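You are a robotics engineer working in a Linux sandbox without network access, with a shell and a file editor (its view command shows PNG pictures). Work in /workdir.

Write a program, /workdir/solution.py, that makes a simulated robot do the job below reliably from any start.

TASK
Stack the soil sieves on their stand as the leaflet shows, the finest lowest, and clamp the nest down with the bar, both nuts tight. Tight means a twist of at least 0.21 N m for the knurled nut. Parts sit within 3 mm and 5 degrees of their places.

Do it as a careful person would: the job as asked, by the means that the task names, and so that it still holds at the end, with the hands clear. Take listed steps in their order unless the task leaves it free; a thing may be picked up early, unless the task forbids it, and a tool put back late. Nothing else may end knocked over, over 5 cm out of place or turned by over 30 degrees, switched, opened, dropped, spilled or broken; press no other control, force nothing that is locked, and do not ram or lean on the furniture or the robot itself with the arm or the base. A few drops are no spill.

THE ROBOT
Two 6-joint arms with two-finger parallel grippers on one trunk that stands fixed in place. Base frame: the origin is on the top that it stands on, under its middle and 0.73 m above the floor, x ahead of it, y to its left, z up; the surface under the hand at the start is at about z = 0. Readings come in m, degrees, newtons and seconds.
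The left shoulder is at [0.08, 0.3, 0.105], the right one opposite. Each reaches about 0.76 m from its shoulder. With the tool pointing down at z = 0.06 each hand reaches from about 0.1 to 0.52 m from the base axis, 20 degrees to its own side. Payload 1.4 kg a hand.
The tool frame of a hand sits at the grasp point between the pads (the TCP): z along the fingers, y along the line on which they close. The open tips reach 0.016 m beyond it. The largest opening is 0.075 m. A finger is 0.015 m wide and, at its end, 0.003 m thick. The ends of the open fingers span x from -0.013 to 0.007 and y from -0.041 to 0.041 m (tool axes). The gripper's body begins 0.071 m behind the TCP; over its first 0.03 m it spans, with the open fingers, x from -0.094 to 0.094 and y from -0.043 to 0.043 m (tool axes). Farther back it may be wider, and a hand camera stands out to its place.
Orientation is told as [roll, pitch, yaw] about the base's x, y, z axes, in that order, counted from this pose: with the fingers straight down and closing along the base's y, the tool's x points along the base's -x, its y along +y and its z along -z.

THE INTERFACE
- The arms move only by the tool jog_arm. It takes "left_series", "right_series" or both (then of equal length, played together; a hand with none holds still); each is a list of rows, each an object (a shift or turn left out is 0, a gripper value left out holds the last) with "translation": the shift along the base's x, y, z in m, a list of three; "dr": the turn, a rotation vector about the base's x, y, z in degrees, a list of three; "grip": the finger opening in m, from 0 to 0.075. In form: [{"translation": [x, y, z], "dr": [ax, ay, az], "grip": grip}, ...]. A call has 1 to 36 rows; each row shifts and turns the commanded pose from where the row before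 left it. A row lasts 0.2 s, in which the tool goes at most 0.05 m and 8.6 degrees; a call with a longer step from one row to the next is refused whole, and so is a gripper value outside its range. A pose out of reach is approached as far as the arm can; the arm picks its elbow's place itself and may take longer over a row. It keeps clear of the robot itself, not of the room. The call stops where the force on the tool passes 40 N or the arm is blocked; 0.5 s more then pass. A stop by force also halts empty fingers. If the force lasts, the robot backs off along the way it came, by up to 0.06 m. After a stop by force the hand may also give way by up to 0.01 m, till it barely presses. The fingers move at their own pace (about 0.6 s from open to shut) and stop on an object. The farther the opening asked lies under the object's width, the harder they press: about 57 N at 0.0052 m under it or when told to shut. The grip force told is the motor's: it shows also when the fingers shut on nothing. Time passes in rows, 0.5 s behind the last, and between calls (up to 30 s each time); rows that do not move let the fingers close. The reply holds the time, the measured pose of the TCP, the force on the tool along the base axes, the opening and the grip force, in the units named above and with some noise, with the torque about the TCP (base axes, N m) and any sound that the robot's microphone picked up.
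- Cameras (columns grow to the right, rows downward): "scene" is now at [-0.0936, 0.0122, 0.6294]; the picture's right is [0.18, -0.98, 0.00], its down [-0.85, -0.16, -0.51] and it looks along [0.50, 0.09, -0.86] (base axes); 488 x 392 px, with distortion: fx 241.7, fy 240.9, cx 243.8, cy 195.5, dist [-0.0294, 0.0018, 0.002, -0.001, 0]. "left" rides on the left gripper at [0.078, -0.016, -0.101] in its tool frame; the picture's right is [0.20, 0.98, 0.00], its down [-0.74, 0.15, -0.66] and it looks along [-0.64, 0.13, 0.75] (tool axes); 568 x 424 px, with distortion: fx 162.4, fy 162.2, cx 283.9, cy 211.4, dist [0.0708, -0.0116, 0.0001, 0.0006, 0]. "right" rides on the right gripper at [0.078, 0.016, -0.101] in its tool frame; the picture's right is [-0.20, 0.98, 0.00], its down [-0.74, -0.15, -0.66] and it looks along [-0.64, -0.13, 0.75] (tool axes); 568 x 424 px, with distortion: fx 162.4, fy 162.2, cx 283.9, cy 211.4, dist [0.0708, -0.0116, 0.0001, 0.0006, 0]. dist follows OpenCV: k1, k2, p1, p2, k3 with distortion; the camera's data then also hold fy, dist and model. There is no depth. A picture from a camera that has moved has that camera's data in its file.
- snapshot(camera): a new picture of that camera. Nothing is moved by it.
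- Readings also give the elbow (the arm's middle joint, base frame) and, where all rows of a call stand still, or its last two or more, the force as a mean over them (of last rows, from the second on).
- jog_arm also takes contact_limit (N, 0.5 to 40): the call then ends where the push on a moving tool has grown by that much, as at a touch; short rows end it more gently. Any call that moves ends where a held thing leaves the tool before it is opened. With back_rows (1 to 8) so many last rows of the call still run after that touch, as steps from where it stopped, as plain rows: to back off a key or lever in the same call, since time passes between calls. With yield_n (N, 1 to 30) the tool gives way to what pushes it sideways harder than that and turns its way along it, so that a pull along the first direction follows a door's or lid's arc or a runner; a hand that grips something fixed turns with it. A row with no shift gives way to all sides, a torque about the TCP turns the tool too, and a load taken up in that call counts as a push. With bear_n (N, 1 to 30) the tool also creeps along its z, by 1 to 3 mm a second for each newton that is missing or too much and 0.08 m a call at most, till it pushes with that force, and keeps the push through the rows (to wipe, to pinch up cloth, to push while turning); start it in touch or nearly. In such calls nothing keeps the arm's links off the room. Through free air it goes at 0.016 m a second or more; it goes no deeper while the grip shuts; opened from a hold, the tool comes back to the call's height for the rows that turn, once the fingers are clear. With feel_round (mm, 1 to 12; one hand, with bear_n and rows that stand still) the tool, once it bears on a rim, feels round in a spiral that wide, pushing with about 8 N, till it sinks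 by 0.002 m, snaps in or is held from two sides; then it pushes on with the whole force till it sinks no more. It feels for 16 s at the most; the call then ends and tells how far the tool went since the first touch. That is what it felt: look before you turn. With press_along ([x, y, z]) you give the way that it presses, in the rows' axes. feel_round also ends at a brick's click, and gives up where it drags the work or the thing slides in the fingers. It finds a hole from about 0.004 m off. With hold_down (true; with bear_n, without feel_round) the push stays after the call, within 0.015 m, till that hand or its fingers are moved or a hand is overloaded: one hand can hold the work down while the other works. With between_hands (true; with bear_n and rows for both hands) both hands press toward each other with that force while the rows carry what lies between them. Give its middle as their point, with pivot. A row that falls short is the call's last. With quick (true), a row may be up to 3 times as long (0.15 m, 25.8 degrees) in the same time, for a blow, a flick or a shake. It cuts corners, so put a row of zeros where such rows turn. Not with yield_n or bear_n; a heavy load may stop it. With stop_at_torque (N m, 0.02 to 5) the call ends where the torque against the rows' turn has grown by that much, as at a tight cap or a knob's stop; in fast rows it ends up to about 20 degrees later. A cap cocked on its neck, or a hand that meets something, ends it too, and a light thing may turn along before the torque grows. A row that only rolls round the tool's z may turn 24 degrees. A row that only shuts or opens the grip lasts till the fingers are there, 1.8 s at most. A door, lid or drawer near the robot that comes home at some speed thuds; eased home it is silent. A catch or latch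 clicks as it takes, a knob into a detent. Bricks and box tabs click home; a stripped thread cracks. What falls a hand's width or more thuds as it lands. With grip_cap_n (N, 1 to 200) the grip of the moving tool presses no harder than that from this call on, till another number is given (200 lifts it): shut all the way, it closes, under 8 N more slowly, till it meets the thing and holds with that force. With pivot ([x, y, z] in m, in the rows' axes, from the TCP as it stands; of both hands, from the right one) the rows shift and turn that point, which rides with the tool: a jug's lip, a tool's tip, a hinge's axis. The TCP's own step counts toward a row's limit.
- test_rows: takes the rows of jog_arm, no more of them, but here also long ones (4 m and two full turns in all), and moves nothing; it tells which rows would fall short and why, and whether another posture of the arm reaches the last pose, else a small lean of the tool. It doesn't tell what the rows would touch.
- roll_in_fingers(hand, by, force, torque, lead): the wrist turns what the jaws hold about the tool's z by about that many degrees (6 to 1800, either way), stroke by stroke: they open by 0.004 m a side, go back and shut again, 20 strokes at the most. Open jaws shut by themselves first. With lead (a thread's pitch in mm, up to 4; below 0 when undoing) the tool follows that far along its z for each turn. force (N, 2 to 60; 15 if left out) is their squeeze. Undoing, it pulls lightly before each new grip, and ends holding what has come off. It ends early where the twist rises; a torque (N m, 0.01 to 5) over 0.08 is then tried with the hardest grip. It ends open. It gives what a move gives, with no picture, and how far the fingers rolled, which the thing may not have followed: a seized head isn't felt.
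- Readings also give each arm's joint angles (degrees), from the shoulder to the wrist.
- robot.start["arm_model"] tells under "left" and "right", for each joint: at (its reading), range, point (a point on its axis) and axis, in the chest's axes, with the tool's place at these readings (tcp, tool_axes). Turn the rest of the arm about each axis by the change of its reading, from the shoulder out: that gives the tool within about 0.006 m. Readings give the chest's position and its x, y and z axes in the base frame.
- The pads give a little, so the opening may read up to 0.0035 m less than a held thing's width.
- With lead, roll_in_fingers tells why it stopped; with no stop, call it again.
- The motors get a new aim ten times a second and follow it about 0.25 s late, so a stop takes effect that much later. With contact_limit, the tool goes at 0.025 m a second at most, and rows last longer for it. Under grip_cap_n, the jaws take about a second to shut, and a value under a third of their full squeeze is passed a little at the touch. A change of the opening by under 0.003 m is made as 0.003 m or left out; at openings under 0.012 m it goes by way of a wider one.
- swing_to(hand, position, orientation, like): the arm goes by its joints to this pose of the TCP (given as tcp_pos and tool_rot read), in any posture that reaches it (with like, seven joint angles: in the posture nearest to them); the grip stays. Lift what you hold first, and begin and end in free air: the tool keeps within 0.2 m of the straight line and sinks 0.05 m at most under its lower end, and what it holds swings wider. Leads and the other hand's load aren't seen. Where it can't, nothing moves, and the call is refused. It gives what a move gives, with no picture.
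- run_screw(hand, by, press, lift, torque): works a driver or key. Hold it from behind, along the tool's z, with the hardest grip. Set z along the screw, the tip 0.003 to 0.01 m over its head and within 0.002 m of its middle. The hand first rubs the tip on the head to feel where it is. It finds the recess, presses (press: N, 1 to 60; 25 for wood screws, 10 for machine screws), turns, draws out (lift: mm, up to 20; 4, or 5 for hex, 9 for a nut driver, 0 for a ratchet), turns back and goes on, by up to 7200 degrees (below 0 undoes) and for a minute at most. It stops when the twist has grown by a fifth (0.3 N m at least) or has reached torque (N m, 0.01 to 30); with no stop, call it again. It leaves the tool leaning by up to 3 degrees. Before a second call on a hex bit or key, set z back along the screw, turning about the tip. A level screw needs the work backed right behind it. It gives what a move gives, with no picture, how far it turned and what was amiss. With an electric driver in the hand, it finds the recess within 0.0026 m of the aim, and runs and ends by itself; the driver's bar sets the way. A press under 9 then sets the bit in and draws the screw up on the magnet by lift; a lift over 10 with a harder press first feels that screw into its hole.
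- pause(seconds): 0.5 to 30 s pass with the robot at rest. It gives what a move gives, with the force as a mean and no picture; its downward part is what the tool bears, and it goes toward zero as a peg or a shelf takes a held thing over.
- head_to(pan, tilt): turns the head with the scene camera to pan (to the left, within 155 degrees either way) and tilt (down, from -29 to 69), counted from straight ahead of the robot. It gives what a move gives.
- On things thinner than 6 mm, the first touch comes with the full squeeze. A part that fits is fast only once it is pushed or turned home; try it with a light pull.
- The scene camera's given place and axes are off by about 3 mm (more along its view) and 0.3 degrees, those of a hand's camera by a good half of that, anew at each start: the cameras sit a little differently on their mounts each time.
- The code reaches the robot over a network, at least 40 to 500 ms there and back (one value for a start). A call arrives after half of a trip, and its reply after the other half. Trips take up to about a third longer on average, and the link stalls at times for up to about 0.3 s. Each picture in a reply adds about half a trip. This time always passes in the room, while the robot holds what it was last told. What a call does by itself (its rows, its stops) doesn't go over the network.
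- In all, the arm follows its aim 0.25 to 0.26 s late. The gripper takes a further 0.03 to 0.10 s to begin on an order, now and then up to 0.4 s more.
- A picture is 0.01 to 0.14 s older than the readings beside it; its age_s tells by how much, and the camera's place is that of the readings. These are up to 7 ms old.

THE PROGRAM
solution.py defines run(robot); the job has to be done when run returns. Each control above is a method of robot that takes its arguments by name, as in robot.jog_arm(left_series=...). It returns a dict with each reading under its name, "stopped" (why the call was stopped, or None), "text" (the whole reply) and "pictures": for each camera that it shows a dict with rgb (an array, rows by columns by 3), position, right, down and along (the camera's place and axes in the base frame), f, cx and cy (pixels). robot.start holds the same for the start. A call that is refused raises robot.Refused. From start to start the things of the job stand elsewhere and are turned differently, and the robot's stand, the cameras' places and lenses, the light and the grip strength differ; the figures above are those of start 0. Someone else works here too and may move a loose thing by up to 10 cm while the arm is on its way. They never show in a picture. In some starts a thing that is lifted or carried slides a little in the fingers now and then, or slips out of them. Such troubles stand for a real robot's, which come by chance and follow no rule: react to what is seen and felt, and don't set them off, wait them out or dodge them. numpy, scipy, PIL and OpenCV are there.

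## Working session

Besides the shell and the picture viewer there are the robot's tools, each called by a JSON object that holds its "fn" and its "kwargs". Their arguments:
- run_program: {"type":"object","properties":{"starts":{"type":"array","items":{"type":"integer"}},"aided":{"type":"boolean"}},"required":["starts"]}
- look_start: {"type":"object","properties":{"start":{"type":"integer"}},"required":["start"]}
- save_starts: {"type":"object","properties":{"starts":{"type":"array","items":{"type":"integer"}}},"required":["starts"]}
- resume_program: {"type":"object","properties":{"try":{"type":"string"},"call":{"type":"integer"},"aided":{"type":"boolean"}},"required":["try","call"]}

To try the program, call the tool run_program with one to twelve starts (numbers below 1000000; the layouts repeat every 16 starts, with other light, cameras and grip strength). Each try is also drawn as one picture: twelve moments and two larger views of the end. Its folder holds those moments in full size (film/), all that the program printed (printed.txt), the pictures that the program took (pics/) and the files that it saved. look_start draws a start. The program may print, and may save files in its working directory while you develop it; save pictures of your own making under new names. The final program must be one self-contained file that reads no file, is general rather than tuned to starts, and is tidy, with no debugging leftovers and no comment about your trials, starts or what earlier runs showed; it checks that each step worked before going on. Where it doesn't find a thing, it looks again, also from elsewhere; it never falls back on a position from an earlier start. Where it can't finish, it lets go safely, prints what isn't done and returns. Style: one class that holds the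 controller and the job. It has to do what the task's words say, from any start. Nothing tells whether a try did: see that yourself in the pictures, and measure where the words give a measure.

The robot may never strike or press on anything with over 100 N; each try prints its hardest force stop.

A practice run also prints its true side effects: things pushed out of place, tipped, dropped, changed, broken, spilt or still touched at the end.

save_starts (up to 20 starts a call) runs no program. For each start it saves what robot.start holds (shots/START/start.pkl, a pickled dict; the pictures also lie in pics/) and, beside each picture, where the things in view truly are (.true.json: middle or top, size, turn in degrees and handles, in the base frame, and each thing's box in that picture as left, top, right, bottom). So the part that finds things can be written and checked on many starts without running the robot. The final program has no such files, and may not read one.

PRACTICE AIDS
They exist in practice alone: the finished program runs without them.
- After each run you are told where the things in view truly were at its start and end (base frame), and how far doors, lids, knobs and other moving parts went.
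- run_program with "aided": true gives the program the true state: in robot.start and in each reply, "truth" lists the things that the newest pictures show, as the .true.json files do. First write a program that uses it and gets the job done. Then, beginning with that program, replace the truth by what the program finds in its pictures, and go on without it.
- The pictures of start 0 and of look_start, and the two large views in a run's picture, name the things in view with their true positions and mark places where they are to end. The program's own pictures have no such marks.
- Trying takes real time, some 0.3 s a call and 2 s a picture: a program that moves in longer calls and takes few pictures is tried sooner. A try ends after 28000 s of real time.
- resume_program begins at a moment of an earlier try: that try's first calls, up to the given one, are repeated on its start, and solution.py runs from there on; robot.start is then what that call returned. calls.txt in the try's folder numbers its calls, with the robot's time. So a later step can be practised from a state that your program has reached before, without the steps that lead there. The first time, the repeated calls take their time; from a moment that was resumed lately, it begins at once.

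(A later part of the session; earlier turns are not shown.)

```bash
cd /workdir; ls; ls dev runs; cat dev/base.py
```

```text
dev
pics
runs
shots
solution.py
start0
dev:
base.py
cal.pkl
cal.py
cal2.py
fing.py
fing2.py
hand.png
hand.py
kin0.py
lay.py
leaf.png
leaf.py
m_parts.py
m_stand.py
scene0.png
scene1.png
scene2.png
scene3.png
sheet.png
sheet.py
t.py
vis.py
vis0.py
zoom.py

runs:
002_start6
003_start6
004_start6
005_start6
006_start13
006_start2
006_start9
007_start6
import numpy as np, pickle, time
from scipy.spatial.transform import Rotation as Rot
np.set_printoptions(precision=4,suppress=True,linewidth=150)
R0=np.diag([-1.,1.,-1.])
def rot_of(rpy): return Rot.from_euler('xyz',rpy,degrees=True).as_matrix()@R0
def Rx(a): a=np.radians(a);c,s=np.cos(a),np.sin(a);return np.array([[1,0,0],[0,c,-s],[0,s,c]])
def Ry(a): a=np.radians(a);c,s=np.cos(a),np.sin(a);return np.array([[c,0,s],[0,1,0],[-s,0,c]])
def Rz(a): a=np.radians(a);c,s=np.cos(a),np.sin(a);return np.array([[c,-s,0],[s,c,0],[0,0,1]])
SG={'left':1,'right':-1}
FA=np.hypot(.245,.06);FB=np.degrees(np.arctan2(.06,.245))
def fk(h,q):
    R=Rz(q[0]);p=np.array([.06,.3*SG[h],.105])+R@[.02,0,0]
    R=R@Ry(q[1]);p=p+R@[0,0,.264]
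    R=R@Ry(q[2]-90);p=p+R@[.245,0,.06]
    R=R@Ry(q[3]-90);p=p+R@[0,0,-.074]
    R=R@Rx(q[4])@Rz(q[5])@R0
    return p+R@[.044,0,.1663],R
def ik(h,p,R):
    W=p-R@[.044,0,.1663]-[.06,.3*SG[h],.105]
    q0=np.degrees(np.arctan2(W[1],W[0]))
    M=Rz(-q0)@R@R0
    b=np.degrees(np.arcsin(np.clip(-M[1,2],-1,1)));a=np.degrees(np.arctan2(M[0,2],M[2,2]));c=np.degrees(np.arctan2(M[1,0],M[1,1]))
    u=np.hypot(W[0],W[1])-.02+.074*np.sin(np.radians(a));v=W[2]+.074*np.cos(np.radians(a))
    d=np.hypot(u,v)
    if d>.264+FA-1e-4: return None
    q1=np.degrees(np.arctan2(u,v)-np.arccos((.264**2+d*d-FA*FA)/(2*.264*d)))
    q2=np.degrees(np.arccos((d*d-.264**2-FA*FA)/(2*.264*FA)))+FB
    return np.array([q0,q1,q2,a-q1-q2+180,b,c])
LO=np.array([-148,-88,2,-88,-88,-118]);HI=np.array([148,118,175,88,88,118])
def margin(q): return -99 if q is None else min((q-LO).min(),(HI-q).min())
def qread(o,h):
    a=o[h+'_joint angles'];s=SG[h]
    return np.array([-s*a[0],a[1],a[3],a[4],s*(a[5]-90),s*a[6]])
def tool(az,tilt,roll=0): return Rz(az)@Ry(-tilt)@Rz(roll)@R0
class X:
    def __init__(s,robot):
        s.r=robot; s.last=robot.start; s.log=[('start',{},robot.start)]
    def call(s,name,**k):
        t=time.time()
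        try: o=getattr(s.r,name)(**k)
        except s.r.Refused as e:
            print('REFUSED',name,e); return None
        s.log.append((name,k,o))
        if 'left_tcp_pos' in o: s.last=o
        s.dt=time.time()-t
        return o
    def pose(s,h): return np.array(s.last[h+'_tcp_pos']),rot_of(s.last[h+'_tool_rot'])
    def show(s,h,tag=''):
        o=s.last
        extra=[(k,v) for k,v in o.items() if not any(k.endswith(e) for e in ['tcp_pos','tool_rot','force','torque','width','angles','elbow','z of']) and k not in ('stopped','text','time_s','truth','pictures','chest position','chest axes','head pan, tilt','arm_model')]
        print(len(s.log)-1,tag,'t',o['time_s'],o[h+'_tcp_pos'],o[h+'_tool_rot'],'F',o[h+'_force'],o[h+'_torque'],'w',o[h+'_gripper_width'],o[h+'_finger_force'],o['stopped'],extra)
    def jog(s,h,d=(0,0,0),dr=(0,0,0),grip=None,step=0.03,still=0,**k):
        d=np.array(d,float);dr=np.array(dr,float)
        n=int(max(1,np.ceil(np.linalg.norm(d)/step),np.ceil(np.linalg.norm(dr)/8)))
        rows=[{'translation':(d/n).tolist(),'dr':(dr/n).tolist()} for i in range(n)]+[{} for i in range(still)]
        if grip is not None: rows[0]['grip']=grip
        return s.call('jog_arm',**{h+'_series':rows},**k)
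    def go(s,h,p,R,**k):
        p0,Ra=s.pose(h)
        return s.jog(h,np.array(p)-p0,Rot.from_matrix(R@Ra.T).as_rotvec(degrees=True),**k)
    def goj(s,h,p,R,grip=None):
        q1=ik(h,np.array(p),R)
        if margin(q1)<0: print('NO IK',h,p,q1); return None
        q0=qread(s.last,h)
        for n in range(1,37):
            P=[fk(h,q0+(q1-q0)*i/n) for i in range(n+1)]
            rows=[{'translation':(b[0]-a[0]).tolist(),'dr':Rot.from_matrix(b[1]@a[1].T).as_rotvec(degrees=True).tolist()} for a,b in zip(P,P[1:])]
            if max(np.linalg.norm(r['translation']) for r in rows)<.035 and max(np.linalg.norm(r['dr']) for r in rows)<8: break
        if grip is not None: rows[0]['grip']=grip
        o=s.call('jog_arm',**{h+'_series':rows+[{}]})
        a,b=s.pose(h)
        print('goj',len(s.log)-1,h,'err',(a-p)*1000,Rot.from_matrix(b@R.T).as_rotvec(degrees=True),o['stopped'])
        return o
    def snap(s,c,tag=''):
        o=s.call('snapshot',camera=c); o['last']={k:v for k,v in s.last.items() if k!='pictures'}; o['tag']=tag
        print('snap',len(s.log)-1,c,tag); return o
    def truth(s,name,i=0):
        for n,k,o in s.log[::-1]:
            t=[t for t in o.get('truth',[]) if t['name']==name]
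            if len(t)>i: return t[i]
    def save(s): pickle.dump(s.log,open('log.pkl','wb'))
```

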